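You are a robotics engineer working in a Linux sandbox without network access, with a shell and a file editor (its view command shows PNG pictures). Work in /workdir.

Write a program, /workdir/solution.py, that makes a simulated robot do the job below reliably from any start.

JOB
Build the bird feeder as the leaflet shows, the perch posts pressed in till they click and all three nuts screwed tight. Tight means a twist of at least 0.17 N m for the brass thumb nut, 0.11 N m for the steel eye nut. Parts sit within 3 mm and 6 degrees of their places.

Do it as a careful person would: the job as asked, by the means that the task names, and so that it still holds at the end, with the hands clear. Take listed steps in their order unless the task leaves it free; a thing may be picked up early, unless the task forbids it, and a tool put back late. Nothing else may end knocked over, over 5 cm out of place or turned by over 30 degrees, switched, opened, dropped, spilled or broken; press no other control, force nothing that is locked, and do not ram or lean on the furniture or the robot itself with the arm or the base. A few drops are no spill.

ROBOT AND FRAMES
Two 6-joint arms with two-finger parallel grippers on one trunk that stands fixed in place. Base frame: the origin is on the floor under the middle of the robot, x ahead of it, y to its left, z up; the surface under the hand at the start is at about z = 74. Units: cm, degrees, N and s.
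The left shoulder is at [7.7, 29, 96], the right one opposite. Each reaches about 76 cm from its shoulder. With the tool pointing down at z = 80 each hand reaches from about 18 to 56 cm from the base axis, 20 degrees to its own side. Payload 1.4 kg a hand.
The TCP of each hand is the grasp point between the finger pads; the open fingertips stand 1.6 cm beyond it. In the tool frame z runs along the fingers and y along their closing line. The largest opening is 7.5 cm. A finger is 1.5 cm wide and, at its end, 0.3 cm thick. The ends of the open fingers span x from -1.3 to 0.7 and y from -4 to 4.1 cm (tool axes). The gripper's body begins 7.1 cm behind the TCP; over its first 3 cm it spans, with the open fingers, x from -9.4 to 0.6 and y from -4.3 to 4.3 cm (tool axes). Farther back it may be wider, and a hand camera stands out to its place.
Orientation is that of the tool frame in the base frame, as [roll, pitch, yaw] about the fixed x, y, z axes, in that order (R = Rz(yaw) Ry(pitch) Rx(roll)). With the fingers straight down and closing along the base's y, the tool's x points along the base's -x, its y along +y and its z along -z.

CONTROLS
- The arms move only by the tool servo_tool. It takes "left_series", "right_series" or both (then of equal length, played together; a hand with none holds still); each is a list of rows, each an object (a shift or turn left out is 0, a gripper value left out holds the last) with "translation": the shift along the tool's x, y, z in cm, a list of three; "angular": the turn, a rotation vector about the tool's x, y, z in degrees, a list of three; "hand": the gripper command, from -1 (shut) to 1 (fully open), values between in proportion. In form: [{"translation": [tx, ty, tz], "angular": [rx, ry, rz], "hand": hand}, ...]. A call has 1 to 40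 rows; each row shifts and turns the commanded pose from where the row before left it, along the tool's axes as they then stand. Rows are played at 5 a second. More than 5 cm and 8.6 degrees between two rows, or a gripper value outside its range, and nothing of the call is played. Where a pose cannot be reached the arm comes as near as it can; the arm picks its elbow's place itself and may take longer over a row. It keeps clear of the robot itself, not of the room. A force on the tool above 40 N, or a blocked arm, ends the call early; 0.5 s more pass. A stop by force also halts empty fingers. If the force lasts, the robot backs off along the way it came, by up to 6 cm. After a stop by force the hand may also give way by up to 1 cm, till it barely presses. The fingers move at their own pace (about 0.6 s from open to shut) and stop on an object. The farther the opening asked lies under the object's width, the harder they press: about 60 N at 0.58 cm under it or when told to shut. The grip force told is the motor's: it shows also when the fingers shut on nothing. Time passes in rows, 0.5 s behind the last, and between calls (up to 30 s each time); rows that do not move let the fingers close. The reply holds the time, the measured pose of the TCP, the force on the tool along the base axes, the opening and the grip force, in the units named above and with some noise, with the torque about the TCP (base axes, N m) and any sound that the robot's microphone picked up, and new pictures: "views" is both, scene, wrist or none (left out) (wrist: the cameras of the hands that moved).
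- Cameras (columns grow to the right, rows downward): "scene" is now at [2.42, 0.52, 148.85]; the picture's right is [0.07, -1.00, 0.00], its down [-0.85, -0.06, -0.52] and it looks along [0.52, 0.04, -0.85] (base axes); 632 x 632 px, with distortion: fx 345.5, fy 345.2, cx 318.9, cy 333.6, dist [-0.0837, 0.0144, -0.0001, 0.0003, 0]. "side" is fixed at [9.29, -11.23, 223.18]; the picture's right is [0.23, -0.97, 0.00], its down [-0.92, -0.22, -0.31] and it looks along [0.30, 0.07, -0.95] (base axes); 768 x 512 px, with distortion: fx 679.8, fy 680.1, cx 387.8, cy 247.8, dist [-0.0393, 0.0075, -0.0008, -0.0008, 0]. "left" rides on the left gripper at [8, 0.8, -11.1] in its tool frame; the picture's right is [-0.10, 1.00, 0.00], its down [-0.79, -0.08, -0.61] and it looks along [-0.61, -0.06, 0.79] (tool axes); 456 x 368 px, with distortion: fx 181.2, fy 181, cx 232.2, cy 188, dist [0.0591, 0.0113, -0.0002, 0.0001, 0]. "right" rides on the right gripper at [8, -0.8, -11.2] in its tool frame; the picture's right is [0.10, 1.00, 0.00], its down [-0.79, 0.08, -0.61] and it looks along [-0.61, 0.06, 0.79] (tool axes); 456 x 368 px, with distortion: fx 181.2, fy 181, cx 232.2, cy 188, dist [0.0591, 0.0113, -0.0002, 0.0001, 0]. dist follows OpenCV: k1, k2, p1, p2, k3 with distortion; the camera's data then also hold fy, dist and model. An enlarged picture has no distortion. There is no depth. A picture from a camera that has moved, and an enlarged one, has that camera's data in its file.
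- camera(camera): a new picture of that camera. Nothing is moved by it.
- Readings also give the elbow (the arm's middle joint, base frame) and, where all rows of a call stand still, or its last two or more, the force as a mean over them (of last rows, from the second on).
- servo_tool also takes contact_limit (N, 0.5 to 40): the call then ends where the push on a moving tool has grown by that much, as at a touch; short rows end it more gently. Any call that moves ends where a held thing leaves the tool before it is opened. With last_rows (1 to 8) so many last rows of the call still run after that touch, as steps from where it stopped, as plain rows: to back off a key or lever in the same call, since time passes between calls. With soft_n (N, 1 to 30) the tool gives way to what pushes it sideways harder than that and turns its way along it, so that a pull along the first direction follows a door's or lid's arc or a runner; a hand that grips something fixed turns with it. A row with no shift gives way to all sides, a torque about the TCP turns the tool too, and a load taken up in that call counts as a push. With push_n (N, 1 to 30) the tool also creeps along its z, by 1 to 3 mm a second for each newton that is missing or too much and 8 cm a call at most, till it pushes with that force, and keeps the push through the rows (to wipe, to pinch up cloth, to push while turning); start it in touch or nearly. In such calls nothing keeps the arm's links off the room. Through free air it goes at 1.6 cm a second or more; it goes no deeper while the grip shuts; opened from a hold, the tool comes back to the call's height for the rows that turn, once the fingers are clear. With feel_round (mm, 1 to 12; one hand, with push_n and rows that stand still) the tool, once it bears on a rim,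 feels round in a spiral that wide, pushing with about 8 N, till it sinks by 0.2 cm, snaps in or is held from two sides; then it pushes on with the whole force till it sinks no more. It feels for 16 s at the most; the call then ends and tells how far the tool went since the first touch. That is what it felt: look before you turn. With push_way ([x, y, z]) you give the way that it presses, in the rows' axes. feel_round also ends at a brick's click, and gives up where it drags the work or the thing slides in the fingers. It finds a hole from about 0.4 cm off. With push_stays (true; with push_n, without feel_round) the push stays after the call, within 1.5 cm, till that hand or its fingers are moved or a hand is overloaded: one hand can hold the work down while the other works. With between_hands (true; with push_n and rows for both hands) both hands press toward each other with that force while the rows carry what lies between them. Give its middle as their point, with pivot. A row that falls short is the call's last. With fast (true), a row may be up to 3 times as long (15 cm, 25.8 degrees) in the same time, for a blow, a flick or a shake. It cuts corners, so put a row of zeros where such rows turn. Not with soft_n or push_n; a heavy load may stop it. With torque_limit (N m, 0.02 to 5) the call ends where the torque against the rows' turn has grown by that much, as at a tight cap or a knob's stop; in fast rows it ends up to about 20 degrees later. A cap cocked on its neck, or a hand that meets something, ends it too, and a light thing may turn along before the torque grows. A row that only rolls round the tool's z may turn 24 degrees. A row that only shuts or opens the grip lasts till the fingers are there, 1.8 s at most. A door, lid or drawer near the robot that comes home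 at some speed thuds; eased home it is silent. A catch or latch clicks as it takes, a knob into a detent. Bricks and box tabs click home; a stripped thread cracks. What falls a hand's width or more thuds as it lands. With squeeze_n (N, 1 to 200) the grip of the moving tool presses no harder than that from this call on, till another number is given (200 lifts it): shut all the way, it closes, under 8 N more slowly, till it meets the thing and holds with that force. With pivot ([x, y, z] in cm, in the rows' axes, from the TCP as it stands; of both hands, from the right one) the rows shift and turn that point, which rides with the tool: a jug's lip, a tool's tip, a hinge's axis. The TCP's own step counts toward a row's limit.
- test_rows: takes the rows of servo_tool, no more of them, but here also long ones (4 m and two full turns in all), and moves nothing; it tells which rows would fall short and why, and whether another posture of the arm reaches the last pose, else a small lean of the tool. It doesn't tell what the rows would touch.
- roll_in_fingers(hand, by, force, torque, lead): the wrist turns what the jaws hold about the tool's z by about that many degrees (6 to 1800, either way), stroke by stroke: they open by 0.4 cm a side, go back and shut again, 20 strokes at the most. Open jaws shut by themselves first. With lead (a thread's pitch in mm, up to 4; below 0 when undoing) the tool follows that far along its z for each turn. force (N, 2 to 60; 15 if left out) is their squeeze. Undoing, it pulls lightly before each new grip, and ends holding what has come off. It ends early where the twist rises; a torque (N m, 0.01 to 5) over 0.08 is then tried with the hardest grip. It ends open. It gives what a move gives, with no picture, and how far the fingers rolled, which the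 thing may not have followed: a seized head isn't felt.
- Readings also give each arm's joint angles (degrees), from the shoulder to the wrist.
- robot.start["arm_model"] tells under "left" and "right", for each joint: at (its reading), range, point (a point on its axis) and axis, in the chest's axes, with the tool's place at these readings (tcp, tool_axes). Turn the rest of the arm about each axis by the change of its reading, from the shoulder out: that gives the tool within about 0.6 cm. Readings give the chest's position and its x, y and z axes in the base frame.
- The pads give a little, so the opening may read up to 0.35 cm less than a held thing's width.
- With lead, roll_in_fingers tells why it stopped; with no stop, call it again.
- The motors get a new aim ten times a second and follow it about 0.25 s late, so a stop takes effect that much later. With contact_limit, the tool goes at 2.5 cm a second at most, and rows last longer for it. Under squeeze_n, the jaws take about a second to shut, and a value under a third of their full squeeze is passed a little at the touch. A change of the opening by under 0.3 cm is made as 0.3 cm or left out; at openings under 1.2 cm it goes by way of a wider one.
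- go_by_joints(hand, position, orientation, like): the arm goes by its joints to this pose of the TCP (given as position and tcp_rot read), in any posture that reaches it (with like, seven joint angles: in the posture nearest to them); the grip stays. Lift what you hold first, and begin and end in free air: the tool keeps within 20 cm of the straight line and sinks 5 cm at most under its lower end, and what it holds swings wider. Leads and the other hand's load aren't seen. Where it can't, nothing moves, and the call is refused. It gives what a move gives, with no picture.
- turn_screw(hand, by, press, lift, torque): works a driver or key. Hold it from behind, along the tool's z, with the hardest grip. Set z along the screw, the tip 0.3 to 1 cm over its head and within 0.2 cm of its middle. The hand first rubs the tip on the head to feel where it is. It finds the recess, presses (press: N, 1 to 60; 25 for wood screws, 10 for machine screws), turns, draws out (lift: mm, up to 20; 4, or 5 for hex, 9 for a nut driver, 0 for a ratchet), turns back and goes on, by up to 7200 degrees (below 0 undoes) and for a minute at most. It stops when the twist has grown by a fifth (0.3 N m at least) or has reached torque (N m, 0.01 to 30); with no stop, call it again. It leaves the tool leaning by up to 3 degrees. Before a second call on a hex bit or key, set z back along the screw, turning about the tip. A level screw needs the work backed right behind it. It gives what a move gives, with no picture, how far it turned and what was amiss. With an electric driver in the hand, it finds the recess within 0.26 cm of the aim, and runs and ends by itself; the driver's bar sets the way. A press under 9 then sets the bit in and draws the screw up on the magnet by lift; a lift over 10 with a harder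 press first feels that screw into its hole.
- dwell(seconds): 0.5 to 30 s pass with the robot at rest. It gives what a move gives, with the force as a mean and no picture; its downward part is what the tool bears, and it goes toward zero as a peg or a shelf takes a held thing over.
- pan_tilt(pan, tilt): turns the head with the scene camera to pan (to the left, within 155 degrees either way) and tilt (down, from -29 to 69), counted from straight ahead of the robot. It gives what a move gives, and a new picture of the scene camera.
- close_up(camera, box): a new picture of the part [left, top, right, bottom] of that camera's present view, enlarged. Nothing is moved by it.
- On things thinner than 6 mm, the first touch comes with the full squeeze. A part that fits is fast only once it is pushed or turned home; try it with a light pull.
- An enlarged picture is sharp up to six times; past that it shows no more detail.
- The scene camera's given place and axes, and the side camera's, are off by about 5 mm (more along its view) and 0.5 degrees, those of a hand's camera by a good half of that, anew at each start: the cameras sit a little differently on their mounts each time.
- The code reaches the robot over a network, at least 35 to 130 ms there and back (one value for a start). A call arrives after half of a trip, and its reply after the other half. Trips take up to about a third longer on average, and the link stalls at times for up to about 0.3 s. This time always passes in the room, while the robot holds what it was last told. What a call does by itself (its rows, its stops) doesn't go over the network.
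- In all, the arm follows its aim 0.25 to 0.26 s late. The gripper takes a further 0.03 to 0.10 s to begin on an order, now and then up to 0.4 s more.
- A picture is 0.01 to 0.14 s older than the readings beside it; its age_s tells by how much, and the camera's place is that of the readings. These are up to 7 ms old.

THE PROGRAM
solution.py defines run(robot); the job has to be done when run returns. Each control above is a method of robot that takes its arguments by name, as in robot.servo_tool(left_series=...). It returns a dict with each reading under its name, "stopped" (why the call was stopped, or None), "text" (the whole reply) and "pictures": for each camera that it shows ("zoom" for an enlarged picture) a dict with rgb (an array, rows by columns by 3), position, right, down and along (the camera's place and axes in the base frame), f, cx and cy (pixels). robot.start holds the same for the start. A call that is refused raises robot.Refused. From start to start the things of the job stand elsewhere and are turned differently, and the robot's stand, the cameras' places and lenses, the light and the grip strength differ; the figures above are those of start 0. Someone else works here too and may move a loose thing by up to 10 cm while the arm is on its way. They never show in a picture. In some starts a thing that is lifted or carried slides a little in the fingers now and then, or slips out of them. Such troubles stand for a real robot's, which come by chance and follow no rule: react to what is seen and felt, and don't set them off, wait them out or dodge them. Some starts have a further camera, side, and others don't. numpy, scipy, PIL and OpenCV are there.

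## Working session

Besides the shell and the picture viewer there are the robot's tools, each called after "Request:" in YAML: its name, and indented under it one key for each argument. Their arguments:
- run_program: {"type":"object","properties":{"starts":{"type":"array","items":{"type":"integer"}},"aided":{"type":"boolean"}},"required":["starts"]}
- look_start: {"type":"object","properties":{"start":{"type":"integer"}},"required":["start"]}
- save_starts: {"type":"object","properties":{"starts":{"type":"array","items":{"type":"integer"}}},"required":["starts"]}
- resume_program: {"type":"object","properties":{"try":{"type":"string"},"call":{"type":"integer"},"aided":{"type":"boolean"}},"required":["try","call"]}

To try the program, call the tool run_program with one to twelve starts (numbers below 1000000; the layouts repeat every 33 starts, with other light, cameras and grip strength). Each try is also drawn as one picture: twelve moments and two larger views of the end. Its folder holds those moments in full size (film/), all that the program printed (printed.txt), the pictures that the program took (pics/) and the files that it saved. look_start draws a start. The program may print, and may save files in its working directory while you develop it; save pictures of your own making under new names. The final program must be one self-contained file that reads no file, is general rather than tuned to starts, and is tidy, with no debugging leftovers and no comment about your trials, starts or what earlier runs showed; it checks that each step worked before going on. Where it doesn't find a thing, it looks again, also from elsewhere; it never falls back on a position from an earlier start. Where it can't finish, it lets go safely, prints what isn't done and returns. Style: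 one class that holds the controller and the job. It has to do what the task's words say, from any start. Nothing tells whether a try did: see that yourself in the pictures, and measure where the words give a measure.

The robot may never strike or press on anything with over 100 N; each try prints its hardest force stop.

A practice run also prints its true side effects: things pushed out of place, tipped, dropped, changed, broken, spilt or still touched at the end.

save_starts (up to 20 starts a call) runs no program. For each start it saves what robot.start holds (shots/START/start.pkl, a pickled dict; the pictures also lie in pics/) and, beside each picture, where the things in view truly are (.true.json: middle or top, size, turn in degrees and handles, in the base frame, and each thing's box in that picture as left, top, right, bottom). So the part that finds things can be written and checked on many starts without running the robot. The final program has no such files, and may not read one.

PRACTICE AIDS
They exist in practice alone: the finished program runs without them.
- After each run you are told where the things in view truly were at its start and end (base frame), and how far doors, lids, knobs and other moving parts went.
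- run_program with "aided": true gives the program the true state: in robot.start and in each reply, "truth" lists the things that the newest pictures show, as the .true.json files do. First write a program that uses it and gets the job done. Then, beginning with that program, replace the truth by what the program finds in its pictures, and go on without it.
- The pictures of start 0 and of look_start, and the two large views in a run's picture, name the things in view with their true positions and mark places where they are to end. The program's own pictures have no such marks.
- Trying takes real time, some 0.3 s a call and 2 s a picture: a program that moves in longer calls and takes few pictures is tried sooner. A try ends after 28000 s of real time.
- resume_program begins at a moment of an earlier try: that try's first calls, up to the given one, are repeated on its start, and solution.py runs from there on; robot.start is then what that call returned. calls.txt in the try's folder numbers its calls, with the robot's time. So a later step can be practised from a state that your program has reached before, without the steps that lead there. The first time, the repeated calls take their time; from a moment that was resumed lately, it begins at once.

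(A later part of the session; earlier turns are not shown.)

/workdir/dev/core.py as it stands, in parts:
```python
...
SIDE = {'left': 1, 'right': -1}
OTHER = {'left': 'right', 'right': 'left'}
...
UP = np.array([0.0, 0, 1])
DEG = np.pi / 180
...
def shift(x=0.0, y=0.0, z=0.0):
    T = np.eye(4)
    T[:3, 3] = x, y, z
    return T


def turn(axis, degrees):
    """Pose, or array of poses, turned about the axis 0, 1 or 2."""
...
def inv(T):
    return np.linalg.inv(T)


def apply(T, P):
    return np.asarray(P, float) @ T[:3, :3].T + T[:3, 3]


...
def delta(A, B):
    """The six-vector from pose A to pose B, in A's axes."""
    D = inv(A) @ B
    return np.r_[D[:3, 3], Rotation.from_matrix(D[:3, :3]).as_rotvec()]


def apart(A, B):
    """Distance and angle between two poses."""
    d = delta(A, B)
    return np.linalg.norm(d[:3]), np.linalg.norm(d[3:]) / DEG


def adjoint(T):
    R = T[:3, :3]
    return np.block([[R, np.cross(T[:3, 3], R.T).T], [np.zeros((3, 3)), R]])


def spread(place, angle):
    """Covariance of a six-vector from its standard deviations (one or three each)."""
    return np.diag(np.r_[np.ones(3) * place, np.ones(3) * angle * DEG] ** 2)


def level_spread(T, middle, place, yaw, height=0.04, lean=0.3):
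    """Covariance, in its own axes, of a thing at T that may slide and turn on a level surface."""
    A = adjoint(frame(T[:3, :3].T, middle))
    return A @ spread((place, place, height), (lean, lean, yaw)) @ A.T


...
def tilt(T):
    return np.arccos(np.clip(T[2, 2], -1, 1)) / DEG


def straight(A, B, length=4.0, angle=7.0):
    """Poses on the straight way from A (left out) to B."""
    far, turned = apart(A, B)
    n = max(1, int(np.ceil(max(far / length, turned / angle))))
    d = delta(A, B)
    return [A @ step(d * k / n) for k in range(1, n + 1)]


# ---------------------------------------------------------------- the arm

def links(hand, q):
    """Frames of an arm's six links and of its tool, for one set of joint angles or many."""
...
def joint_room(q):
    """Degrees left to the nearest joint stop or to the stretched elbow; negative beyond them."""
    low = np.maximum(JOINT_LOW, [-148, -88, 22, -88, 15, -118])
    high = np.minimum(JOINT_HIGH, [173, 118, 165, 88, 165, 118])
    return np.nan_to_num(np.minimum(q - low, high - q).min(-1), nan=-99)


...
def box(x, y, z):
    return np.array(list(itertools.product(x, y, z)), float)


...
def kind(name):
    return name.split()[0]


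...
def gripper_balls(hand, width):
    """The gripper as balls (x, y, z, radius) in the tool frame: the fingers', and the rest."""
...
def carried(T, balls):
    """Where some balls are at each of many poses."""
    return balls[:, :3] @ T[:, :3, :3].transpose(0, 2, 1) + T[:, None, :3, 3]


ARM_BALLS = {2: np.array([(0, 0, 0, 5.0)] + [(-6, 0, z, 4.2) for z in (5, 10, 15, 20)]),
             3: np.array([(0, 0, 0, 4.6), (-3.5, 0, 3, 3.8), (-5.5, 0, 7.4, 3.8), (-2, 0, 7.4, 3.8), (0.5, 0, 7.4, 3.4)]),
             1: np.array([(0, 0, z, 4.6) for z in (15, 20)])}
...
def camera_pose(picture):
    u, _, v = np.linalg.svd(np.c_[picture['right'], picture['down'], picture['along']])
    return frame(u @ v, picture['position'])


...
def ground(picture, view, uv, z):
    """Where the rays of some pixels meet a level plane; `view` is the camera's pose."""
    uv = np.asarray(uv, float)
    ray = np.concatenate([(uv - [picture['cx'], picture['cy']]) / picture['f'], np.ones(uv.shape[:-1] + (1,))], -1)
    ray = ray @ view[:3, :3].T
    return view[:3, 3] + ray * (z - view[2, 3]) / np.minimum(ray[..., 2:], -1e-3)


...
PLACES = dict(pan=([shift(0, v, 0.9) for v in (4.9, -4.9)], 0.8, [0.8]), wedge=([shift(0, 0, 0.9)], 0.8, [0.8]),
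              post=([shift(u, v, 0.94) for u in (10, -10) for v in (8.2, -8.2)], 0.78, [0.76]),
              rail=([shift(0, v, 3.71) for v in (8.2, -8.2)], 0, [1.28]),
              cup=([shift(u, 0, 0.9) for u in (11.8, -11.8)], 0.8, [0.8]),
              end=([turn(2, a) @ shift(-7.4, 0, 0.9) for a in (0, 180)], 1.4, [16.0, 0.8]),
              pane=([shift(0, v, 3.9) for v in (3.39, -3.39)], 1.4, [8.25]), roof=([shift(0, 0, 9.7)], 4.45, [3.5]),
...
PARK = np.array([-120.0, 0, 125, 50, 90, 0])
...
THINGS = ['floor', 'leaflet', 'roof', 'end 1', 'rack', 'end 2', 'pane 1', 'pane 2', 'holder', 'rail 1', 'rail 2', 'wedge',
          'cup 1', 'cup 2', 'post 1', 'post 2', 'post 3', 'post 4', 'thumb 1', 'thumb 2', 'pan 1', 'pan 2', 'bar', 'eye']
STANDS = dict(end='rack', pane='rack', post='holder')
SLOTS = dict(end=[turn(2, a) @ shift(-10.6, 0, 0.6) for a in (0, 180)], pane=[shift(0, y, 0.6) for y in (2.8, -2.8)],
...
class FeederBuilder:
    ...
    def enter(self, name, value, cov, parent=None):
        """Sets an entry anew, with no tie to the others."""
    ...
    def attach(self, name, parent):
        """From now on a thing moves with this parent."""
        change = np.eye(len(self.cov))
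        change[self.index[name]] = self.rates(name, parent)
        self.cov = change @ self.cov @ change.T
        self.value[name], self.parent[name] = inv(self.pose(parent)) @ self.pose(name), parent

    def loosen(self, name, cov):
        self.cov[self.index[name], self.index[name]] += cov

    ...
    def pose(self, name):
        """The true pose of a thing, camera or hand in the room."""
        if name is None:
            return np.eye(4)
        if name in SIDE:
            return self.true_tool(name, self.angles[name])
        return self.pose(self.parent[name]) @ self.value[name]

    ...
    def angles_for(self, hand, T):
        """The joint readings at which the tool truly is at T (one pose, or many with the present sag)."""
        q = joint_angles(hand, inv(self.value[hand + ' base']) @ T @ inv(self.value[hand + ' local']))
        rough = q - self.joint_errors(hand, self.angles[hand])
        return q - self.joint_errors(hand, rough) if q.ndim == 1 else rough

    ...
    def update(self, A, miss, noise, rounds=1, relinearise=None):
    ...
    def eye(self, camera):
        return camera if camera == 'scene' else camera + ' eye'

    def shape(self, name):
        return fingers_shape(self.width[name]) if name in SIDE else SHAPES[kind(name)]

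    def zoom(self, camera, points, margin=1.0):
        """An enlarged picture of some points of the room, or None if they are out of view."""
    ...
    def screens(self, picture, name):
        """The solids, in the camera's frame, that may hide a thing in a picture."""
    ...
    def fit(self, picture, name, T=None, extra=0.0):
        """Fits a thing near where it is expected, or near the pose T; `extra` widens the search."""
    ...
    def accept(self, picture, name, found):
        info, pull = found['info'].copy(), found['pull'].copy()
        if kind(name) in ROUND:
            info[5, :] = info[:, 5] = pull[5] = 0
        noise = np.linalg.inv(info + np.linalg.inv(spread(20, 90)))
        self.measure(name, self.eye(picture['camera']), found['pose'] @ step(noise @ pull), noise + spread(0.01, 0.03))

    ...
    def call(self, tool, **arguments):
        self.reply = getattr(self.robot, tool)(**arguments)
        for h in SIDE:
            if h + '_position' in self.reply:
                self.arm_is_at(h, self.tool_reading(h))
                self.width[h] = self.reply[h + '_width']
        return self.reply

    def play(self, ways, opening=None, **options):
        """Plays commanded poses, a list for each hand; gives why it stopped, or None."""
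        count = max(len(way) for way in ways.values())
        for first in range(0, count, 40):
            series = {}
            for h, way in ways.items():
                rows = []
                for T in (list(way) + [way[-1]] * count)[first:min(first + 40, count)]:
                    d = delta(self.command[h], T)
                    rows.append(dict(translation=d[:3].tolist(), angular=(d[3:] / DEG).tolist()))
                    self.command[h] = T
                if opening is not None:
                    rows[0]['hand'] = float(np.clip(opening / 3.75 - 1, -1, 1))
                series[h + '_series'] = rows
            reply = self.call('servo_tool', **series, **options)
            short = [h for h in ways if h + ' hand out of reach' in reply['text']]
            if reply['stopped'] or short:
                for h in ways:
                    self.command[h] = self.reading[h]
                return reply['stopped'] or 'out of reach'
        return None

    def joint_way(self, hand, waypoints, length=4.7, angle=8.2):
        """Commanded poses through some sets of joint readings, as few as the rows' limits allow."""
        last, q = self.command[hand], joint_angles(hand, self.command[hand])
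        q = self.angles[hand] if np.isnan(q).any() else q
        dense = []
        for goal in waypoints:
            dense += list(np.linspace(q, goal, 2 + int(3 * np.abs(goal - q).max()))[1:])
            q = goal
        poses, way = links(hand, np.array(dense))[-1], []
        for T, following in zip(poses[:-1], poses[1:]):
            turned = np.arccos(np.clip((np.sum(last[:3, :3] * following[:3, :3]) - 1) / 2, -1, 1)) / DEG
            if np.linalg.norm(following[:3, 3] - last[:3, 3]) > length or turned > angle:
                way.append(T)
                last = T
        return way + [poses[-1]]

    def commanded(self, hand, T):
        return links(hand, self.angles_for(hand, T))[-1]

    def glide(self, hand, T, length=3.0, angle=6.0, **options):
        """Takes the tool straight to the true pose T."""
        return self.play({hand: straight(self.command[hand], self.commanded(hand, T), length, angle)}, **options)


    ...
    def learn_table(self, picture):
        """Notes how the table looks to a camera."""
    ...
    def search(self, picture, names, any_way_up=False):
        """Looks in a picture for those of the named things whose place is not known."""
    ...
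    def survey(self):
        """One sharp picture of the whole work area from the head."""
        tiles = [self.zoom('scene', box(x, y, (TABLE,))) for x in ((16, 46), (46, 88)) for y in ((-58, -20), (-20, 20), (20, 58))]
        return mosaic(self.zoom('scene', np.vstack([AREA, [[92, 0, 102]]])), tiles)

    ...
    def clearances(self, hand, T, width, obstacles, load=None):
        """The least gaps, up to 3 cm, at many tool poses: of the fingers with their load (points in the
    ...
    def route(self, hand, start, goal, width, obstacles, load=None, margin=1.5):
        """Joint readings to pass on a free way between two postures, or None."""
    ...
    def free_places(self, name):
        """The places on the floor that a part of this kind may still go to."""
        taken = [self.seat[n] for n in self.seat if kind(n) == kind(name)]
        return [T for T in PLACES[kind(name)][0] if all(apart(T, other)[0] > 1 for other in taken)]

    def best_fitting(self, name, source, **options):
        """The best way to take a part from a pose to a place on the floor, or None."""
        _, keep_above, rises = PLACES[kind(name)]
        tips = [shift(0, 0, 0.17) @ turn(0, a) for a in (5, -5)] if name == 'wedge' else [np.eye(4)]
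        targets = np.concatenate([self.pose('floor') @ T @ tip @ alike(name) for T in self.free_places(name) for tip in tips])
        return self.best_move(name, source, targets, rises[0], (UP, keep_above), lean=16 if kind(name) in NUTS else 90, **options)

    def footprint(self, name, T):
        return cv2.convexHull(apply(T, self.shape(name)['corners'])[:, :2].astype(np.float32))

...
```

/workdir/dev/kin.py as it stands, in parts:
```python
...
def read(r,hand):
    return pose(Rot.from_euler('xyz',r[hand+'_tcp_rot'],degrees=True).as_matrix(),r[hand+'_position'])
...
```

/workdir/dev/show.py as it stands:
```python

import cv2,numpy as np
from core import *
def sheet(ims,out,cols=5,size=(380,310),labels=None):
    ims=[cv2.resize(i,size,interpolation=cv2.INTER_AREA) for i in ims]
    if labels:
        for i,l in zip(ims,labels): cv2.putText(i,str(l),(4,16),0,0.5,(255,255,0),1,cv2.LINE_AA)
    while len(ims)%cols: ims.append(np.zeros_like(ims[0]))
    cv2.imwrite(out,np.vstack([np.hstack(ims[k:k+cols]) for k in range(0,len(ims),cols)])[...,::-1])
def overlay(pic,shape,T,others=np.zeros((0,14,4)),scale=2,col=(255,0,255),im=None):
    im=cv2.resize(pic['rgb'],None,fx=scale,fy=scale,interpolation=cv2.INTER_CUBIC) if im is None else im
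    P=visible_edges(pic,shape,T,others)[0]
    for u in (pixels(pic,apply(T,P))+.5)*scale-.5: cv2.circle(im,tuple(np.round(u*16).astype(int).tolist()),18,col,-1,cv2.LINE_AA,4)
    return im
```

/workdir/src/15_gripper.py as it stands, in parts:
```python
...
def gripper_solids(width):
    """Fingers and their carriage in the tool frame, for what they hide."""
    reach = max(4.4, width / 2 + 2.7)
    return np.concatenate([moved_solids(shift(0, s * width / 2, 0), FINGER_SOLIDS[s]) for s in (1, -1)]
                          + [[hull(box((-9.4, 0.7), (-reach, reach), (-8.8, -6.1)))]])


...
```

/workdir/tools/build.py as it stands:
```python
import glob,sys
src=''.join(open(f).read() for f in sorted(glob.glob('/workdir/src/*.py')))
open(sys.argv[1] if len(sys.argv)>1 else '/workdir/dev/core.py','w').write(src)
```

```bash
cd /workdir && cat > src/37_watch.py <<'E'

    # ------------------------------------------------------------ keeping track of things

    def refit(self, picture, name, slack=None):
        """Brings a thing's pose up to date from a picture; `slack` is how far it may have moved unseen.
        True if it was seen, False if it is not there, None if the picture cannot tell."""
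        found = self.fit(picture, name)
        if slack is not None and found['count'] >= 8:
            wider = self.fit(picture, name, extra=slack)
            if wider['score'] > max(found['score'] + 0.04, 0.42):
                self.loosen(name, slack)
                found = wider
        self.note('fit', name, picture, found)
        if found['count'] < 15 or found['part'] < 0.08:
            return None
        if found['score'] < 0.38:
            return False if found['part'] > 0.4 else None
        self.accept(picture, name, found)
        return True

    def slack(self, name):
        """How far a thing may slide unnoticed: on the table, in the fingers, or in its seat."""
        middle = self.shape(name)['middle']
        if self.parent[name] in SIDE:
            A = adjoint(inv(self.value[name]) @ shift(0, 0, 0.5))
            return A @ spread((0.4, 0.03, 0.4), (1, 8, 1)) @ A.T
        if self.parent[name]:
            return spread(0.15, 1.5)
        return level_spread(self.pose(name), middle, 0.6, 40 / self.shape(name)['size'].max())

    def inspect(self, camera, name, also=(), margin=1.2):
        """Takes a close look at a thing, and at some others beside it."""
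        picture = self.zoom(camera, apply(self.pose(name), self.shape(name)['corners']), margin)
        if picture is None:
            return None
        for other in also:
            self.refit(picture, other)
        return self.refit(picture, name, self.slack(name))

    def look_around(self, hand):
        """Fits the larger things that a hand's camera sees, which also tells where the hand is."""
        ahead = apply(self.pose(hand + ' eye'), box((-9, 9), (-8, 3), (10,)))
        picture = self.zoom(hand, ahead, 0)
        view = inv(self.pose(hand + ' eye'))
        large = [n for n in self.things if self.shape(n)['size'].max() > 11 and n != 'leaflet' and self.parent[n] in (None, 'rack')]
        for name in sorted(large, key=lambda n: np.linalg.norm((view @ self.pose(n))[:3, 3]) / self.shape(n)['size'].max())[:6]:
            self.refit(picture, name)
        return picture

    def learn_fingers(self, hand):
        """Finds how the hand's camera sits, from the open fingers in its picture."""
        picture = self.zoom(hand, apply(self.pose(hand), box((-3, 1), (-5.5, 5.5), (-3, 1.6))), 0.5)
        return self.refit(picture, hand)
E
cat > src/50_move.py <<'E'

    # ------------------------------------------------------------ travelling

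    def held(self, hand):
        return next((n for n in self.things if self.parent[n] == hand), None)

    def go(self, hand, goal, opening=None):
        """Takes an arm through free air to some joint readings."""
        name = self.held(hand)
        load = None if name is None else apply(self.value[name], self.shape(name)['edges'][::3, :3])
        obstacles, width = self.obstacles(hand, [name]), max(self.width[hand], opening or 0)
        for margin in (2.8, 2.2, 1.6, 1.2, 0.8):
            passing = self.route(hand, self.angles[hand], goal, width, obstacles, load, margin)
            if passing is not None:
                way = self.joint_way(hand, passing)
                answer = self.robot.test_rows(**{hand + '_series': rows(self.command[hand], way[:40])})['text']
                if 'short' not in answer:
                    return self.insist(self.play({hand: way}, opening))
                self.note('route refused', answer)
        raise RuntimeError(f'the {hand} arm finds no free way')

    def insist(self, trouble):
        if trouble:
            raise RuntimeError(trouble)

    def travel(self, hand, T, opening=None):
        goal = self.angles_for(hand, T)
        if joint_room(goal) < 0:
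            raise RuntimeError(f'the {hand} arm cannot reach a pose')
        self.go(hand, goal, opening)

    def park(self, hand):
        if np.abs(self.angles[hand] - PARK).max() > 3:
            self.go(hand, PARK)

    def hover(self, hand, T, heights, opening=None):
        """Travels to the first of some heights above a pose that is within reach."""
        height = next((z for z in heights if joint_room(self.angles_for(hand, shift(0, 0, z) @ T)) > 2), heights[-1])
        self.travel(hand, shift(0, 0, height) @ T, opening)

    def grip(self, hand, opening, force=None):
        """Opens or shuts the fingers with the arm at rest."""
        self.play({hand: [self.command[hand]]}, opening, **({} if force is None else dict(squeeze_n=force)))

    def nudge(self, hand, T, **options):
        """Moves the tool to the true pose T by adding what is missing to the present command."""
        aim = self.command[hand] @ inv(self.reading[hand]) @ self.commanded(hand, T)
        return self.play({hand: straight(self.command[hand], aim, 2, 5)}, **options)

    # ------------------------------------------------------------ handling parts

    def pick(self, move):
        hand, name, width = move['hand'], move['name'], move['width']

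        def tool(height=0.0):
            return shift(0, 0, height) @ self.pose(name) @ move['grasp']

        self.park(OTHER[hand])
        around = self.obstacles(hand)
        spare = next((s for s in (2.2, 1.5) if self.clearances(hand, tool()[None], width + s, around)[0][0] > 0.12), 1.0)
        self.hover(hand, tool(), (6, 5, 4), min(width + spare, 7.5))
        self.look_around(hand)
        if not self.inspect(hand, name):
            raise RuntimeError(f'{name} is not where it was')
        self.insist(self.glide(hand, tool(1.8)))
        self.inspect(hand, name)
        self.note('down', self.glide(hand, tool(), 1.0, contact_limit=8), np.round(delta(self.pose(hand), tool()), 2))
        self.inspect(hand, name)
        self.note('before closing', np.round(delta(self.pose(hand), tool()), 2))
        self.grip(hand, 0, SQUEEZE.get(kind(name), 30))
        self.note('closed', self.width[hand], width)
        if not -0.5 < self.width[hand] - width < 0.3:
            raise RuntimeError(f'the fingers missed {name}')
        self.take_hold(hand, name, move['grasp'])
        self.insist(self.glide(hand, shift(0, 0, 4) @ self.pose(hand)))
        self.inspect(hand, name)

    def take_hold(self, hand, name, grasp):
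        """Tells the filter that the fingers have shut on a thing, which centres and squares it."""
        self.attach(name, hand)
        A = adjoint(grasp)
        self.loosen(name, A @ spread((0.05, 0.5, 0.04), (5, 1, 8)) @ A.T)
        across = [1, 3, 5]
        rates = (adjoint(inv(grasp)) @ self.rates(name, hand))[across]
        miss = delta(self.value[name] @ grasp, np.eye(4))[across]
        self.update(rates, miss, spread(0.03, 0.6)[across][:, across])

    def let_go(self, hand, name, width, parent):
        self.grip(hand, max(width + 0.45, 1.3))
        self.attach(name, parent)
        self.loosen(name, spread(0.06, 1))

    def fit_in(self, move):
        hand, name = move['hand'], move['name']
        place, rises = inv(self.pose('floor')) @ move['target'], PLACES[kind(name)][2]

        def tool(height=0.0):
            return self.pose('floor') @ shift(0, 0, height) @ place @ inv(self.value[name])

        def miss(height):
            D = inv(self.pose('floor')) @ self.pose(name) @ inv(shift(0, 0, height) @ place)
            d = np.r_[apply(D, place[:3, 3] + height * UP) - place[:3, 3] - height * UP, delta(np.eye(4), D)[3:] / DEG]
            return np.round(d, 2)

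        self.hover(hand, tool(), rises[0] + np.array([4, 2.5, 1.5]))
        self.loosen('floor', level_spread(self.pose('floor'), np.zeros(3), 0.05, 0.2, 0, 0))
        self.look_around(hand)
        self.inspect(hand, name)
        for rise in rises:
            self.insist(self.glide(hand, tool(rise + 0.4)))
            for k in range(4):
                self.note('at', miss(rise + 0.4), 'off command', np.round(delta(self.command[hand], self.reading[hand]), 3))
                if k < 2:
                    self.inspect(hand, name, ['floor'], 2.5)
                    self.note('seen', miss(rise + 0.4))
                    self.inspect('scene', name, ['floor'], 2.5)
                    self.note('scene', miss(rise + 0.4))
                if np.abs(miss(rise + 0.4)[:2]).max() < 0.03 and k:
                    break
                self.nudge(hand, tool(rise + 0.4))
            why = self.nudge(hand, tool(max(rise - 1.5, -0.3)), contact_limit=6)
            self.note('pushed', why, miss(0), self.reply[hand + '_force'], self.reply['text'])
            self.inspect(hand, name, ['floor'], 2.5)
            self.note('seen', miss(0))
        self.let_go(hand, name, move['width'], 'floor')
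        self.seat[name] = min(self.free_places(name), key=lambda T: apart(T, place)[0])
        self.insist(self.glide(hand, shift(0, 0, 4) @ self.pose(hand)))
        self.inspect(hand, name, ['floor'], 2.5)
        self.note('left at', miss(0))

    def begin(self):
        for hand in SIDE:
            self.learn_fingers_later = True
        self.insist(self.play({h: self.joint_way(h, [PARK]) for h in SIDE}))
        self.lens['scene'] = self.call('pan_tilt', pan=0, tilt=58)['pictures']['scene']
        self.enter('scene', camera_pose(self.lens['scene']), spread((0.5, 0.5, 0.9), 0.5))
        picture = self.survey()
        self.learn_table(picture)
        self.search(picture, THINGS)
        self.note('survey', picture)
        self.table = cv2.convexHull(np.vstack([self.footprint(n, self.pose(n)) for n in self.things]))
        for hand, s in SIDE.items():
            self.travel(hand, shift(30, 22 * s, 96) @ turn(2, -25 * s) @ turn(1, 165))
            self.learn_table(self.look_around(hand))
            self.learn_fingers(hand)
            self.look_around(hand)
            self.park(hand)
E
python3 - <<'E'
s=open('/workdir/src/30_class.py').read()
a=s.index("    def play("); b=s.index("    def joint_way(")
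s=s[:a]+'''    def play(self, ways, opening=None, **options):
        """Plays commanded poses, a list for each hand; gives why it stopped, or None."""
        count = max(len(way) for way in ways.values())
        for first in range(0, count, 40):
            series, lines = {}, {}
            for h, way in ways.items():
                lines[h] = [self.command[h]] + (list(way) + [way[-1]] * count)[first:min(first + 40, count)]
                series[h + '_series'] = rows(lines[h][0], lines[h][1:])
                if opening is not None:
                    series[h + '_series'][0]['hand'] = float(np.clip(opening / 3.75 - 1, -1, 1))
            reply = self.call('servo_tool', **series, **options)
            trouble = reply['stopped'] or ('out of reach' in reply['text'] and 'out of reach')
            for h, line in lines.items():
                if not trouble:
                    self.command[h] = line[-1]
                elif 'lies on the row' in reply['text']:
                    self.command[h] = nearest_on(line, self.reading[h])
                else:
                    self.command[h] = self.reading[h]
            if trouble:
                return trouble
        return None

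'''+s[b:]
s=s.replace("STANDS =","SQUEEZE = dict(cup=15, post=50, thumb=40, eye=40)\nSTANDS =")
open('/workdir/src/30_class.py','w').write(s)
s=open('/workdir/src/00_head.py').read()
s=s.replace('''

# ---------------------------------------------------------------- the arm''','''

def nearest_on(line, T):
    """The pose on a line of poses that is nearest to T."""
    dense = [line[0]] + [P for A, B in zip(line, line[1:]) for P in straight(A, B, 0.02, 0.3)]
    return min(dense, key=lambda P: np.linalg.norm(P[:3, 3] - T[:3, 3]) + np.linalg.norm(P[:3, :3] - T[:3, :3]))


def rows(start, way):
    """The servo's rows that lead through some poses."""
    steps = [delta(A, B) for A, B in zip([start] + list(way), way)]
    return [dict(translation=d[:3].tolist(), angular=(d[3:] / DEG).tolist()) for d in steps]


# ---------------------------------------------------------------- the arm''')
open('/workdir/src/00_head.py','w').write(s)
E
grep -h "lies on" -r runs/009_start1/out.txt | head -2 | cut -c1-600
cat > dev/rig.py <<'E'
"""dev wrapper: logging, pictures, snapshots for resume"""
from core import *
import core,sys,pickle,time,os,traceback,glob
from show import overlay
np.set_printoptions(suppress=True,linewidth=200,precision=2)
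class Proxy:
    def __init__(s,robot,n=0): s.r=robot; s.n=n; s.start=robot.start; s.Refused=robot.Refused; s.t=robot.start['t']; s.log=open('moves.txt','w',buffering=1)
    def __getattr__(s,k):
        def f(**a):
            out=getattr(s.r,k)(**a); s.n+=1; s.t=out.get('t',s.t)
            if k not in('close_up','test_rows'):
                hs=[h for h in SIDE if h+'_series' in a or a.get('hand')==h]
                s.log.write('%d %.1f %s %s rows%s %s\n'%(s.n,s.t,k,{x:v for x,v in a.items() if 'series' not in x},[len(a.get(h+'_series',[])) for h in hs],' '.join('%s p%s F%s M%s w%s f%s'%(h[0],out[h+'_position'],out[h+'_force'],out[h+'_ft_torque'],out[h+'_width'],out[h+'_finger_force']) for h in hs))+''.join('    '+l+'\n' for l in said(out)))
            return out
        return f
def said(r): return [l for l in r['text'].split('\n') if l and not l.startswith(('left_','right_','chest','head','t:')) and 'joints allow' not in l]
class Dev(FeederBuilder):
    k=0; keep=True
    def note(s,*w):
        if w[0]=='fit':
            _,n,p,f=w; s.k+=1
            print('   [%d] %s %s s%.2f n%d part%.2f moved%.2f odd%.0f'%(s.k,p['camera'],n,f['score'],f['count'],f['part'],f['moved'],f.get('odd',0)))
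            if s.keep:
                im=p.get('im'); p['im']=overlay(p,s.shape(n),f['pose'],s.screens(p,n),1.5,(255,0,255) if f['score']>0.38 else (255,0,0),im); p.setdefault('k',s.k)
                cv2.imwrite('f%04d.jpg'%p['k'],p['im'][...,::-1])
                if n in s.things and (s.parent[n] in SIDE or s.keep=='all'): pickle.dump(dict(pic={k:p[k] for k in('rgb','f','cx','cy','camera')},view=s.pose(s.eye(p['camera'])),poses={m:s.pose(m) for m in s.things+list(SIDE)},width=dict(s.width),name=n),open('f%04d.pkl'%p['k'],'wb'))
        elif w[0]=='survey':
            M=w[1]; im=M['rgb'].copy(); view=inv(s.pose('scene'))
            for n in s.things: overlay(M,s.shape(n),view@s.pose(n),s.screens(M,n),1,im=im)
            cv2.imwrite('survey%d.jpg'%s.robot.n,im[...,::-1]); print('missing',[n for n in THINGS if n not in s.things])
        else: print('#%d %.0fs'%(s.robot.n,s.robot.t),*[said({'text':x}) if isinstance(x,str) and '\n' in x else x for x in w])
    def snap(s,tag=''):
        d={k:v for k,v in s.__dict__.items() if k!='robot'}
        d['lens']={c:{k:v for k,v in p.items() if k in('rgb','f','cx','cy','dist')} for c,p in s.lens.items()}; d['reply']={k:v for k,v in s.reply.items() if k!='pictures'}
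        pickle.dump(d,open('snap%04d.pkl'%s.robot.n,'wb')); print('SNAP',s.robot.n,tag,'t=%.0f'%s.robot.t)
def boot(robot,snap=None):
    sys.stdout=open('out.txt','w',buffering=1)
    if snap is None: return Dev(Proxy(robot))
    b=Dev.__new__(Dev); b.__dict__.update(pickle.load(open(snap,'rb'))); b.robot=Proxy(robot,int(snap[-8:-4])); return b
def say(m): return None if m is None else '%s %s cost %.1f w%.1f tilt %.0f to %s'%(m['name'],m['hand'],m['cost'],m['width'],180-tilt(m['target']@m['grasp']),m['target'][:3,3])
E
python3 tools/build.py; cat > solution.py <<'E'
import sys; sys.path.insert(0,'/workdir/dev')
from rig import *
def run(robot):
    b=boot(robot)
    try:
        b.begin(); b.snap('begun')
        for k in ('pan','pan','wedge'):
            ms=[m for m in (b.best_fitting(n,b.pose(n)) for n in b.things if kind(n)==k and n not in b.seat) if m]
            m=min(ms,key=lambda m:m['cost']); print(say(m))
            b.pick(m); b.snap('picked'); b.fit_in(m); b.snap('placed')
    except Exception: print(traceback.format_exc())
E
```

```text
stopped in row 15 (right hand): the force on the tool changed by as much as was asked; the commanded pose now lies on the row's line, as far along as the tool got
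29.5 [36.96, -10.44, 77.82] [-178.7, 23.9, -89.7] F[0.9, -0.4, -0.3] M[0.0, 0.02, -0.02] w0.0 f0.0 stopped in row 15 (right hand): the force on the tool changed by as much as was asked; the commanded pose now lies on the row's line, as far along as the tool got | ['stops so far: 1, the hardest at 50 N', "stopped in row 15 (right hand): the force on the tool changed by as much as was asked; the commanded pose now lies on the row's line, as far along as the tool got"]
```

```bash
cd /workdir && python3 - <<'E'
s=open('src/50_move.py').read()
s=s.replace("def nudge(self, hand, T, **options):","def nudge(self, hand, T, length=2.0, **options):").replace("aim, 2, 5)}","aim, length, 5)}")
s=s.replace("-0.3)), contact_limit=6)","-0.3)), 0.12, contact_limit=6)").replace("self.glide(hand, tool(), 1.0, contact_limit=8)","self.glide(hand, tool(), 0.3, contact_limit=8)")
s=s.replace("""        for hand in SIDE:
            self.learn_fingers_later = True
""","")
open('src/50_move.py','w').write(s)
E
python3 tools/build.py
```

```text
(no output)
```

Request:
run_program:
  starts: [8]

```text
start 8: the program ran to its end; ended at 19 s after 36 calls; force stops 0; side effects: none; picture: runs/010_start8/film.png
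truly, at the start (base frame, cm): feeder floor middle [42.5, 3.3, 82.5], turned -92.0 degrees; seed wedge middle [28.0, 10.3, 75.8], turned -86.0 degrees; steel seed pan middle [28.4, -21.2, 74.9], turned -83.0 degrees; blue water cup middle [62.6, -37.9, 75.5], turned -53.0 degrees; perch rail middle [33.9, 35.2, 74.5], turned -88.0 degrees; hopper end middle [51.8, -17.8, 80.8], turned -91.0 degrees; clear hopper pane middle [48.9, -28.4, 78.4], turned -91.0 degrees; steel seed pan middle [47.9, -48.7, 74.9], turned -139.0 degrees; blue water cup middle [35.8, -30.5, 75.5], turned 6.0 degrees; perch rail middle [38.7, 34.5, 74.5], turned -90.0 degrees; hopper end middle [51.5, -39.0, 80.8], turned 89.0 degrees; clear hopper pane middle [54.5, -28.5, 78.4], turned -91.0 degrees; green feeder roof middle [53.0, 30.3, 76.7], turned -171.0 degrees; hanger bar middle [26.4, 31.6, 74.8], turned -103.0 degrees; green perch post middle [29.8, -36.0, 74.8], turned 13.0 degrees; green perch post middle [28.0, -1.5, 74.8], turned 91.0 degrees
truly, at the end (base frame, cm): feeder floor middle [42.5, 3.3, 82.5], turned -92.0 degrees; seed wedge middle [28.0, 10.3, 75.8], turned -86.0 degrees; steel seed pan middle [28.4, -21.2, 74.9], turned -83.0 degrees; blue water cup middle [62.6, -37.9, 75.5], turned -53.0 degrees; perch rail middle [33.9, 35.2, 74.5], turned -88.0 degrees; hopper end middle [51.8, -17.8, 80.8], turned -91.0 degrees; clear hopper pane middle [48.9, -28.4, 78.4], turned -91.0 degrees; steel seed pan middle [47.9, -48.7, 74.9], turned -139.0 degrees; blue water cup middle [35.8, -30.5, 75.5], turned 6.0 degrees; perch rail middle [38.7, 34.5, 74.5], turned -90.0 degrees; hopper end middle [51.5, -39.0, 80.8], turned 89.0 degrees; clear hopper pane middle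 [54.5, -28.5, 78.4], turned -91.0 degrees; green feeder roof middle [53.0, 30.3, 76.7], turned -171.0 degrees; hanger bar middle [26.4, 31.6, 74.8], turned -103.0 degrees; green perch post middle [29.8, -36.0, 74.8], turned 13.0 degrees; green perch post middle [28.0, -1.5, 74.8], turned 91.0 degrees
```

```bash
cd /workdir && cat runs/010_start8/out.txt | cut -c1-160 | tail -40; cat runs/010_start8/moves.txt | cut -c1-250; tail -3 runs/010_start8/calls.txt
```

```text
#12 5s confirm roof [0.86] needs 0.36 colour 0.88 part 1.00
#13 5s confirm end 1 [0.75 0.56] needs 0.38 colour 0.75 part 1.00
#14 5s confirm rack [0.5] needs 0.40 colour 0.29 part 0.96
#15 5s confirm end 2 [0.87] needs 0.40 colour 0.85 part 0.87
#16 5s confirm pane 1 [0.62] needs 0.40 colour 1.00 part 0.73
#17 5s confirm pane 2 [0.62] needs 0.40 colour 0.99 part 0.73
#18 5s confirm holder [0.88 0.88] needs 0.38 colour 0.78 part 1.00
#19 5s confirm rail 1 [0.89 0.89] needs 0.35 colour 0.49 part 1.00
#20 5s confirm rail 2 [0.88] needs 0.35 colour 0.58 part 1.00
#21 5s confirm wedge [0.78] needs 0.38 colour 0.50 part 1.00
#22 5s confirm cup 1 [0.87] needs 0.34 colour 0.72 part 1.00
#23 5s confirm cup 2 [0.73] needs 0.35 colour 0.58 part 0.92
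#24 5s confirm post 1 [0.84 0.52] needs 0.36 colour 0.95 part 1.00
#25 5s confirm post 2 [0.79 0.53] needs 0.38 colour 0.90 part 1.01
#26 5s confirm post 3 [0.82 0.49] needs 0.38 colour 0.88 part 1.00
#27 5s confirm post 4 [0.79 0.27 0.78 0.21] needs 0.46 colour 0.83 part 0.54
#28 5s confirm thumb 1 [0.82] needs 0.34 colour 0.34 part 1.00
#29 5s confirm thumb 2 [0.78] needs 0.35 colour 0.22 part 1.00
#30 5s confirm pan 1 [0.75 0.75 0.75] needs 0.41 colour 0.74 part 1.00
#31 5s confirm pan 2 [0.49 0.47 0.27] needs 0.44 colour 0.62 part 1.00
#32 5s confirm bar [0.91] needs 0.34 colour 0.99 part 1.00
#33 5s confirm eye [0.66 0.66 0.41] needs 0.40 colour 0.90 part 1.00
missing []
Traceback (most recent call last):
  File "solution.py", line 6, in run
    b.begin(); b.snap('begun')
    ~~~~~~~^^
  File "/workdir/dev/core.py", line 1642, in begin
    self.learn_table(self.look_around(hand))
                     ~~~~~~~~~~~~~~~~^^^^^^
  File "/workdir/dev/core.py", line 1322, in look_around
    self.refit(picture, name)
    ~~~~~~~~~~^^^^^^^^^^^^^^^
  File "/workdir/dev/core.py", line 1282, in refit
    found = self.fit(picture, name)
  File "/workdir/dev/core.py", line 1081, in fit
    inside = sample(tones(picture), found['inside'][None])[0] - self.table_tone[picture['camera']]
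                                                                ~~~~~~~~~~~~~~~^^^^^^^^^^^^^^^^^^^
KeyError: 'left'

1 4.0 servo_tool {} rows[17, 17] l p[-5.72, 50.12, 89.02] F[-0.2, 0.5, 1.1] M[-0.02, 0.0, 0.0] w7.5 f0.0 r p[-5.56, -50.05, 88.84] F[-0.1, 0.2, 0.1] M[-0.01, -0.01, 0.01] w7.5 f0.0
2 5.1 pan_tilt {'pan': 0, 'tilt': 58} rows[] 
35 19.2 servo_tool {} rows[19] l p[30.03, 21.94, 96.15] F[0.4, -0.3, 0.3] M[-0.03, 0.04, 0.04] w7.5 f0.0
34 14.8 s test_rows
35 19.2 s servo_tool
36 19.3 s close_up
```

```bash
cd /workdir && python3 - <<'E'
import sys,pickle; sys.path.insert(0,'dev')
from core import *
np.set_printoptions(precision=1,suppress=True)
L=pickle.load(open('runs/005_start3/log.pkl','rb')); p=L[2]['pic']; V=camera_pose(p)
corner=ground(p,V,[1095-632,165],74); print('table far right corner',corner)
for uv in ([1264-632,170],[1155-632,275]):
    g=ground(p,V,uv,74); d=g-V[:3,3]; print('room corner at', V[:3,3]+d*(corner[0]+1-V[0,3])/d[0])
for q in ([-120.0,0,125,50,90,0],[-95,-25,115,80,90,0],[-140.0,0,125,50,90,0],[-140,-10,125,60,90,0]):
    F=links('right',np.array(q,float)); f,b=gripper_balls('right',7.5); P=carried(F[6][None],np.vstack([f,b]))[0]
    print(q,'tcp',F[6][:3,3],'elbow',F[2][:3,3],'wrist',F[3][:3,3],'min y',P[:,1].min(),min((apply(F[k],B[:,:3])[:,1]-B[:,3]).min() for k,B in ARM_BALLS.items()))
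E
```

```text
table far right corner [ 85.  -66.9  74. ]
room corner at [ 86.  -86.4  72.4]
room corner at [ 86.  -84.3  55.6]
[-120.0, 0, 125, 50, 90, 0] tcp [ -5.6 -50.1  88.9] elbow [  5.  -31.7 122.4] wrist [ -6.8 -52.1 113.3] min y -59.39639134699592 -61.19645993707305
[-95, -25, 115, 80, 90, 0] tcp [  4.7 -45.1 101.5] elbow [  6.8 -20.9 119.9] wrist [  4.7 -45.3 125.9] min y -52.46350281737113 -55.760431764625324
[-140.0, 0, 125, 50, 90, 0] tcp [-11.8 -44.9  88.9] elbow [  4.5 -31.3 122.4] wrist [-13.5 -46.4 113.3] min y -53.93168122271001 -54.13439772074808
[-140, -10, 125, 60, 90, 0] tcp [ -9.2 -42.8  92.8] elbow [  8.  -28.3 122. ] wrist [-11.  -44.2 117.1] min y -51.775292548300115 -51.97800904633819
```

View /workdir/runs/010_start8/survey33.jpg

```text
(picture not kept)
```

```bash
cd /workdir && python3 - <<'E'
s=open('src/50_move.py').read()
s=s.replace("            self.learn_table(self.look_around(hand))\n","            self.look_around(hand)\n")
open('src/50_move.py','w').write(s)
s=open('src/37_watch.py').read()
s=s.replace("        view = inv(self.pose(hand + ' eye'))\n","        view = inv(self.pose(hand + ' eye'))\n        if hand not in self.table_tone:\n            self.learn_table(picture)\n")
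open('src/37_watch.py','w').write(s)
s=open('src/15_gripper.py').read()
s=s.replace("for s in (1, -1)]\nARM_BOXES","for s in (1, -1)]\nROBOT_BOXES += [box((-50, 120), (68 * s, 90 * s), (0, 200)) for s in (1, -1)]    # the arms stay over the table\nARM_BOXES")
open('src/15_gripper.py','w').write(s)
s=open('dev/rig.py').read()
s=s.replace("im[...,::-1]); print('missing'","cv2.resize(im[im.shape[0]//4:im.shape[0]*4//5],None,fx=.6,fy=.6,interpolation=cv2.INTER_AREA)[...,::-1]); print('missing'")
open('dev/rig.py','w').write(s)
E
grep -n "ROBOT_BOXES" src/*.py | cut -c1-100; python3 tools/build.py
```

```text
src/15_gripper.py:62:ROBOT_BOXES = [PLATE + [0.6, 0, 0], box((-20, 6), (-9, 9), (86, 160))] + [box((
src/15_gripper.py:63:ROBOT_BOXES += [box((-50, 120), (68 * s, 90 * s), (0, 200)) for s in (1, -1)]  
src/40_plan.py:6:        found = [(corners.min(0), corners.max(0), hull(corners), 'robot') for corne
```

Request:
run_program:
  starts: [8]

```text
start 8: the program ran to its end; ended at 116 s after 107 calls; force stops 0; side effects: none; picture: runs/011_start8/film.png
truly, at the start (base frame, cm): feeder floor middle [42.5, 3.3, 82.5], turned -92.0 degrees; seed wedge middle [28.0, 10.3, 75.8], turned -86.0 degrees; steel seed pan middle [28.4, -21.2, 74.9], turned -83.0 degrees; blue water cup middle [62.6, -37.9, 75.5], turned -53.0 degrees; perch rail middle [33.9, 35.2, 74.5], turned -88.0 degrees; hopper end middle [51.8, -17.8, 80.8], turned -91.0 degrees; clear hopper pane middle [48.9, -28.4, 78.4], turned -91.0 degrees; steel seed pan middle [47.9, -48.7, 74.9], turned -139.0 degrees; blue water cup middle [35.8, -30.5, 75.5], turned 6.0 degrees; perch rail middle [38.7, 34.5, 74.5], turned -90.0 degrees; hopper end middle [51.5, -39.0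, 80.8], turned 89.0 degrees; clear hopper pane middle [54.5, -28.5, 78.4], turned -91.0 degrees; green feeder roof middle [53.0, 30.3, 76.7], turned -171.0 degrees; hanger bar middle [26.4, 31.6, 74.8], turned -103.0 degrees; green perch post middle [29.8, -36.0, 74.8], turned 13.0 degrees; green perch post middle [28.0, -1.5, 74.8], turned 91.0 degrees
truly, at the end (base frame, cm): feeder floor middle [42.5, 3.3, 82.5], turned -92.0 degrees; seed wedge middle [28.0, 10.3, 75.8], turned -86.0 degrees; steel seed pan middle [37.7, 3.5, 75.9], turned -92.0 degrees; blue water cup middle [62.6, -37.9, 75.5], turned -53.0 degrees; perch rail middle [33.9, 35.2, 74.5], turned -88.0 degrees; hopper end middle [51.8, -17.8, 80.8], turned -91.0 degrees; clear hopper pane middle [48.9, -28.4, 78.4], turned -91.0 degrees; steel seed pan middle [47.4, 3.0, 75.9], turned -92.0 degrees; blue water cup middle [35.8, -30.5, 75.5], turned 6.0 degrees; perch rail middle [38.7, 34.5, 74.5], turned -90.0 degrees; hopper end middle [51.5, -39.0, 80.8], turned 89.0 degrees; clear hopper pane middle [54.5, -28.5, 78.4], turned -91.0 degrees; green feeder roof middle [53.0, 30.3, 76.7], turned -171.0 degrees; hanger bar middle [26.4, 31.6, 74.8], turned -103.0 degrees; green perch post middle [29.8, -36.0, 74.8], turned 13.0 degrees; green perch post middle [28.0, -1.5, 74.8], turned 91.0 degrees
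```

```bash
cd /workdir; sed -n '/^missing/,$p' runs/011_start8/out.txt | cut -c1-230
```

```text
missing []
   [1] left floor s0.84 n579 part0.86 moved1.31 odd1
   [2] left rail 2 s0.89 n167 part0.61 moved0.17 odd0
   [3] left rail 1 s0.91 n224 part0.82 moved0.03 odd0
   [4] left bar s0.90 n11 part0.05 moved0.17 odd0
   [5] left roof s0.83 n352 part0.92 moved0.10 odd2
   [6] left rack s0.85 n137 part0.52 moved0.09 odd0
   [7] left left s0.90 n133 part0.92 moved0.69 odd3
   [8] left floor s0.85 n577 part0.86 moved0.02 odd0
   [9] left rail 2 s0.88 n165 part0.61 moved0.03 odd0
   [10] left rail 1 s0.91 n222 part0.82 moved0.02 odd0
   [11] left bar s0.89 n11 part0.05 moved0.06 odd0
   [12] left roof s0.84 n351 part0.92 moved0.03 odd0
   [13] left rack s0.86 n129 part0.48 moved0.02 odd0
   [14] right floor s0.81 n550 part0.82 moved2.03 odd1
   [15] right rack s0.80 n153 part0.63 moved0.08 odd1
   [16] right holder s0.86 n251 part1.00 moved0.03 odd0
   [17] right pan 1 s0.68 n139 part1.00 moved0.20 odd3
   [18] right pane 2 s0.47 n110 part0.58 moved0.04 odd2
   [19] right rail 2 s0.81 n95 part0.34 moved0.06 odd0
   [20] right right s0.89 n139 part0.97 moved0.30 odd2
   [21] right floor s0.81 n584 part0.87 moved0.04 odd1
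   [22] right rack s0.81 n151 part0.63 moved0.05 odd0
   [23] right holder s0.87 n251 part1.00 moved0.03 odd0
   [24] right pan 1 s0.68 n139 part1.00 moved0.08 odd1
   [25] right pane 2 s0.47 n115 part0.61 moved0.04 odd1
   [26] right rail 2 s0.79 n95 part0.34 moved0.01 odd0
SNAP 47 begun t=34
pan 1 left cost 1.3 w4.0 tilt 20 to [37.78  3.53 74.95]
   [27] left floor s0.00 n0 part0.00 moved0.00 odd0
   [28] left rack s0.85 n82 part0.31 moved0.58 odd0
   [29] left holder s0.91 n241 part0.92 moved0.26 odd1
   [30] left pan 1 s0.64 n114 part1.00 moved0.14 odd5
   [31] left rail 2 s0.00 n0 part0.00 moved0.00 odd0
   [32] left rail 1 s0.00 n0 part0.00 moved0.00 odd0
   [33] left pan 1 s0.63 n114 part1.00 moved0.09 odd4
   [34] left pan 1 s0.69 n114 part1.00 moved0.21 odd6
#54 51s down None [ 0.04 -0.02  0.14  0.   -0.    0.  ]
   [35] left pan 1 s0.67 n114 part1.00 moved0.08 odd3
#55 51s before closing [ 0.11 -0.05  0.06  0.01 -0.   -0.  ]
#56 53s closed 3.93 3.96
   [36] left pan 1 s0.59 n95 part0.83 moved0.10 odd3
SNAP 58 picked t=54
   [37] left floor s0.82 n257 part0.45 moved0.28 odd4
   [38] left rail 1 s0.00 n0 part0.00 moved0.00 odd0
   [39] left rail 2 s0.00 n0 part0.00 moved0.00 odd0
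   [40] left roof s0.00 n0 part0.00 moved0.00 odd0
   [41] left bar s0.00 n0 part0.00 moved0.00 odd0
   [42] left wedge s0.85 n81 part0.56 moved0.16 odd6
   [43] left pan 1 s0.69 n94 part0.82 moved0.30 odd2
#63 65s at [-0.06 -0.01  0.06 -0.08  0.08  0.32] off command [ 0.03 -0.01 -0.06 -0.    0.   -0.01]
   [44] left floor s0.79 n199 part0.37 moved0.15 odd2
   [45] left pan 1 s0.78 n94 part0.82 moved0.04 odd2
#64 65s seen [ 0.09  0.02  0.06 -0.21  0.34  0.14]
   [46] scene floor s0.84 n258 part0.40 moved0.13 odd6
   [47] scene pan 1 s0.89 n44 part0.32 moved0.04 odd5
#65 65s scene [0.09 0.02 0.06 0.07 0.21 0.31]
#66 66s at [-0.08 -0.12 -0.01 -0.05 -0.21  0.04] off command [ 0.07 -0.03 -0.02 -0.    0.   -0.01]
   [48] left floor s0.78 n198 part0.37 moved0.06 odd2
   [49] left pan 1 s0.80 n94 part0.82 moved0.01 odd1
#67 66s seen [ 0.01 -0.04 -0.08 -0.16  0.01 -0.05]
   [50] scene floor s0.85 n250 part0.39 moved0.03 odd1
   [51] scene pan 1 s0.87 n42 part0.30 moved0.02 odd2
#68 66s scene [ 0.   -0.04 -0.08 -0.01 -0.03  0.03]
#69 68s at [-0.18 -0.2  -0.07 -0.15 -0.21  0.04] off command [ 0.16 -0.13  0.06  0.    0.   -0.01]
#70 68s at [ 0.15  0.09  0.17  0.3  -0.21 -0.29] off command [-0.03 -0.05 -0.05 -0.   -0.    0.  ]
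#72 72s pushed stopped in row 13 (left hand): the force on the tool changed by as much as was asked; the commanded pose now lies on the row's line, as far along as the tool got [ 0.02 -0.02  0.12 -0.24  0.07  0.1 ] [-1.1, 0.2, 1.1
   [52] left floor s0.78 n188 part0.36 moved0.09 odd2
   [53] left pan 1 s0.79 n81 part0.71 moved0.01 odd2
#73 72s seen [ 0.04  0.12  0.08 -0.15  0.31  0.07]
   [54] left floor s0.73 n260 part0.45 moved0.05 odd1
   [55] left pan 1 s0.90 n102 part0.89 moved0.09 odd1
#76 74s left at [-0.09  0.11  0.13 -0.05  0.66  0.07]
SNAP 76 placed t=74
pan 2 right cost 1.6 w4.0 tilt 20 to [47.62  3.14 74.89]
   [56] right rack s0.66 n184 part0.69 moved0.15 odd1
   [57] right pan 2 s0.80 n114 part1.00 moved0.37 odd4
   [58] right floor s0.72 n295 part0.56 moved0.31 odd2
   [59] right end 2 s0.83 n40 part0.24 moved0.10 odd1
   [60] right holder s0.76 n210 part1.00 moved0.14 odd4
   [61] right pane 2 s0.94 n10 part0.05 moved0.02 odd0
   [62] right pan 2 s0.79 n114 part1.00 moved0.03 odd2
   [63] right pan 2 s0.72 n114 part1.00 moved0.17 odd4
#85 91s down None [ 0.28 -0.21  0.21  0.    0.    0.01]
   [64] right pan 2 s0.67 n114 part1.00 moved0.04 odd1
#86 91s before closing [ 0.26 -0.25  0.2  -0.    0.    0.01]
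#87 93s closed 3.93 3.96
   [65] right pan 2 s0.73 n94 part0.82 moved0.30 odd16
SNAP 89 picked t=94
   [66] right floor s0.80 n205 part0.36 moved0.27 odd1
   [67] right rack s0.00 n0 part0.00 moved0.00 odd0
   [68] right holder s0.00 n0 part0.00 moved0.00 odd0
   [69] right end 1 s0.00 n0 part0.00 moved0.00 odd0
   [70] right pane 2 s0.00 n0 part0.00 moved0.00 odd0
   [71] right pane 1 s0.00 n0 part0.00 moved0.00 odd0
   [72] right pan 2 s0.67 n94 part0.82 moved0.08 odd4
#94 107s at [-0.26 -0.3   0.15 -0.13 -0.36 -0.01] off command [-0.33  0.27 -0.05 -0.    0.01  0.  ]
   [73] right floor s0.78 n190 part0.34 moved0.10 odd3
   [74] right pan 2 s0.76 n94 part0.82 moved0.06 odd3
#95 107s seen [-0.32 -0.31  0.15  0.14 -0.61  0.09]
   [75] scene floor s0.74 n424 part0.66 moved0.03 odd1
   [76] scene pan 2 s0.89 n58 part0.42 moved0.25 odd6
#96 107s scene [-0.22 -0.24  0.34  2.47  1.04  0.93]
#97 108s at [ 0.16  0.11 -0.1   0.32  0.21  0.38] off command [-0.21  0.22  0.07  0.01  0.01 -0.01]
   [77] right floor s0.79 n184 part0.32 moved0.12 odd3
   [78] right pan 2 s0.74 n92 part0.81 moved0.10 odd11
#98 108s seen [ 0.03  0.06 -0.2  -0.15 -2.04 -0.57]
   [79] scene floor s0.75 n422 part0.66 moved0.03 odd1
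   [80] scene pan 2 s0.86 n64 part0.46 moved0.06 odd4
#99 108s scene [ 0.05  0.04 -0.22  0.21 -2.01 -0.56]
#100 110s at [ 0.09 -0.12 -0.16 -0.41  0.12 -0.11] off command [-0.2   0.32  0.2   0.    0.01 -0.01]
#101 110s at [-0.07  0.08  0.15 -0.23  0.23 -0.18] off command [-0.31  0.23  0.08 -0.    0.   -0.  ]
#103 114s pushed stopped in row 11 (right hand): the force on the tool changed by as much as was asked; the commanded pose now lies on the row's line, as far along as the tool got [ 0.04 -0.03  0.26 -0.03 -0.16 -0.06] [1.5, 0.7, 1
   [81] right floor s0.74 n177 part0.32 moved0.14 odd3
   [82] right pan 2 s0.82 n82 part0.72 moved0.12 odd3
#104 114s seen [ 0.15  0.02  0.29 -1.69 -0.27  0.22]
   [83] right floor s0.76 n210 part0.36 moved0.15 odd5
   [84] right pan 2 s0.93 n102 part0.89 moved0.09 odd2
#107 116s left at [ 0.16  0.    0.25 -0.81 -0.71 -0.  ]
SNAP 107 placed t=116
Traceback (most recent call last):
  File "solution.py", line 9, in run
    m=min(ms,key=lambda m:m['cost']); print(say(m))
ValueError: min() iterable argument is empty
```

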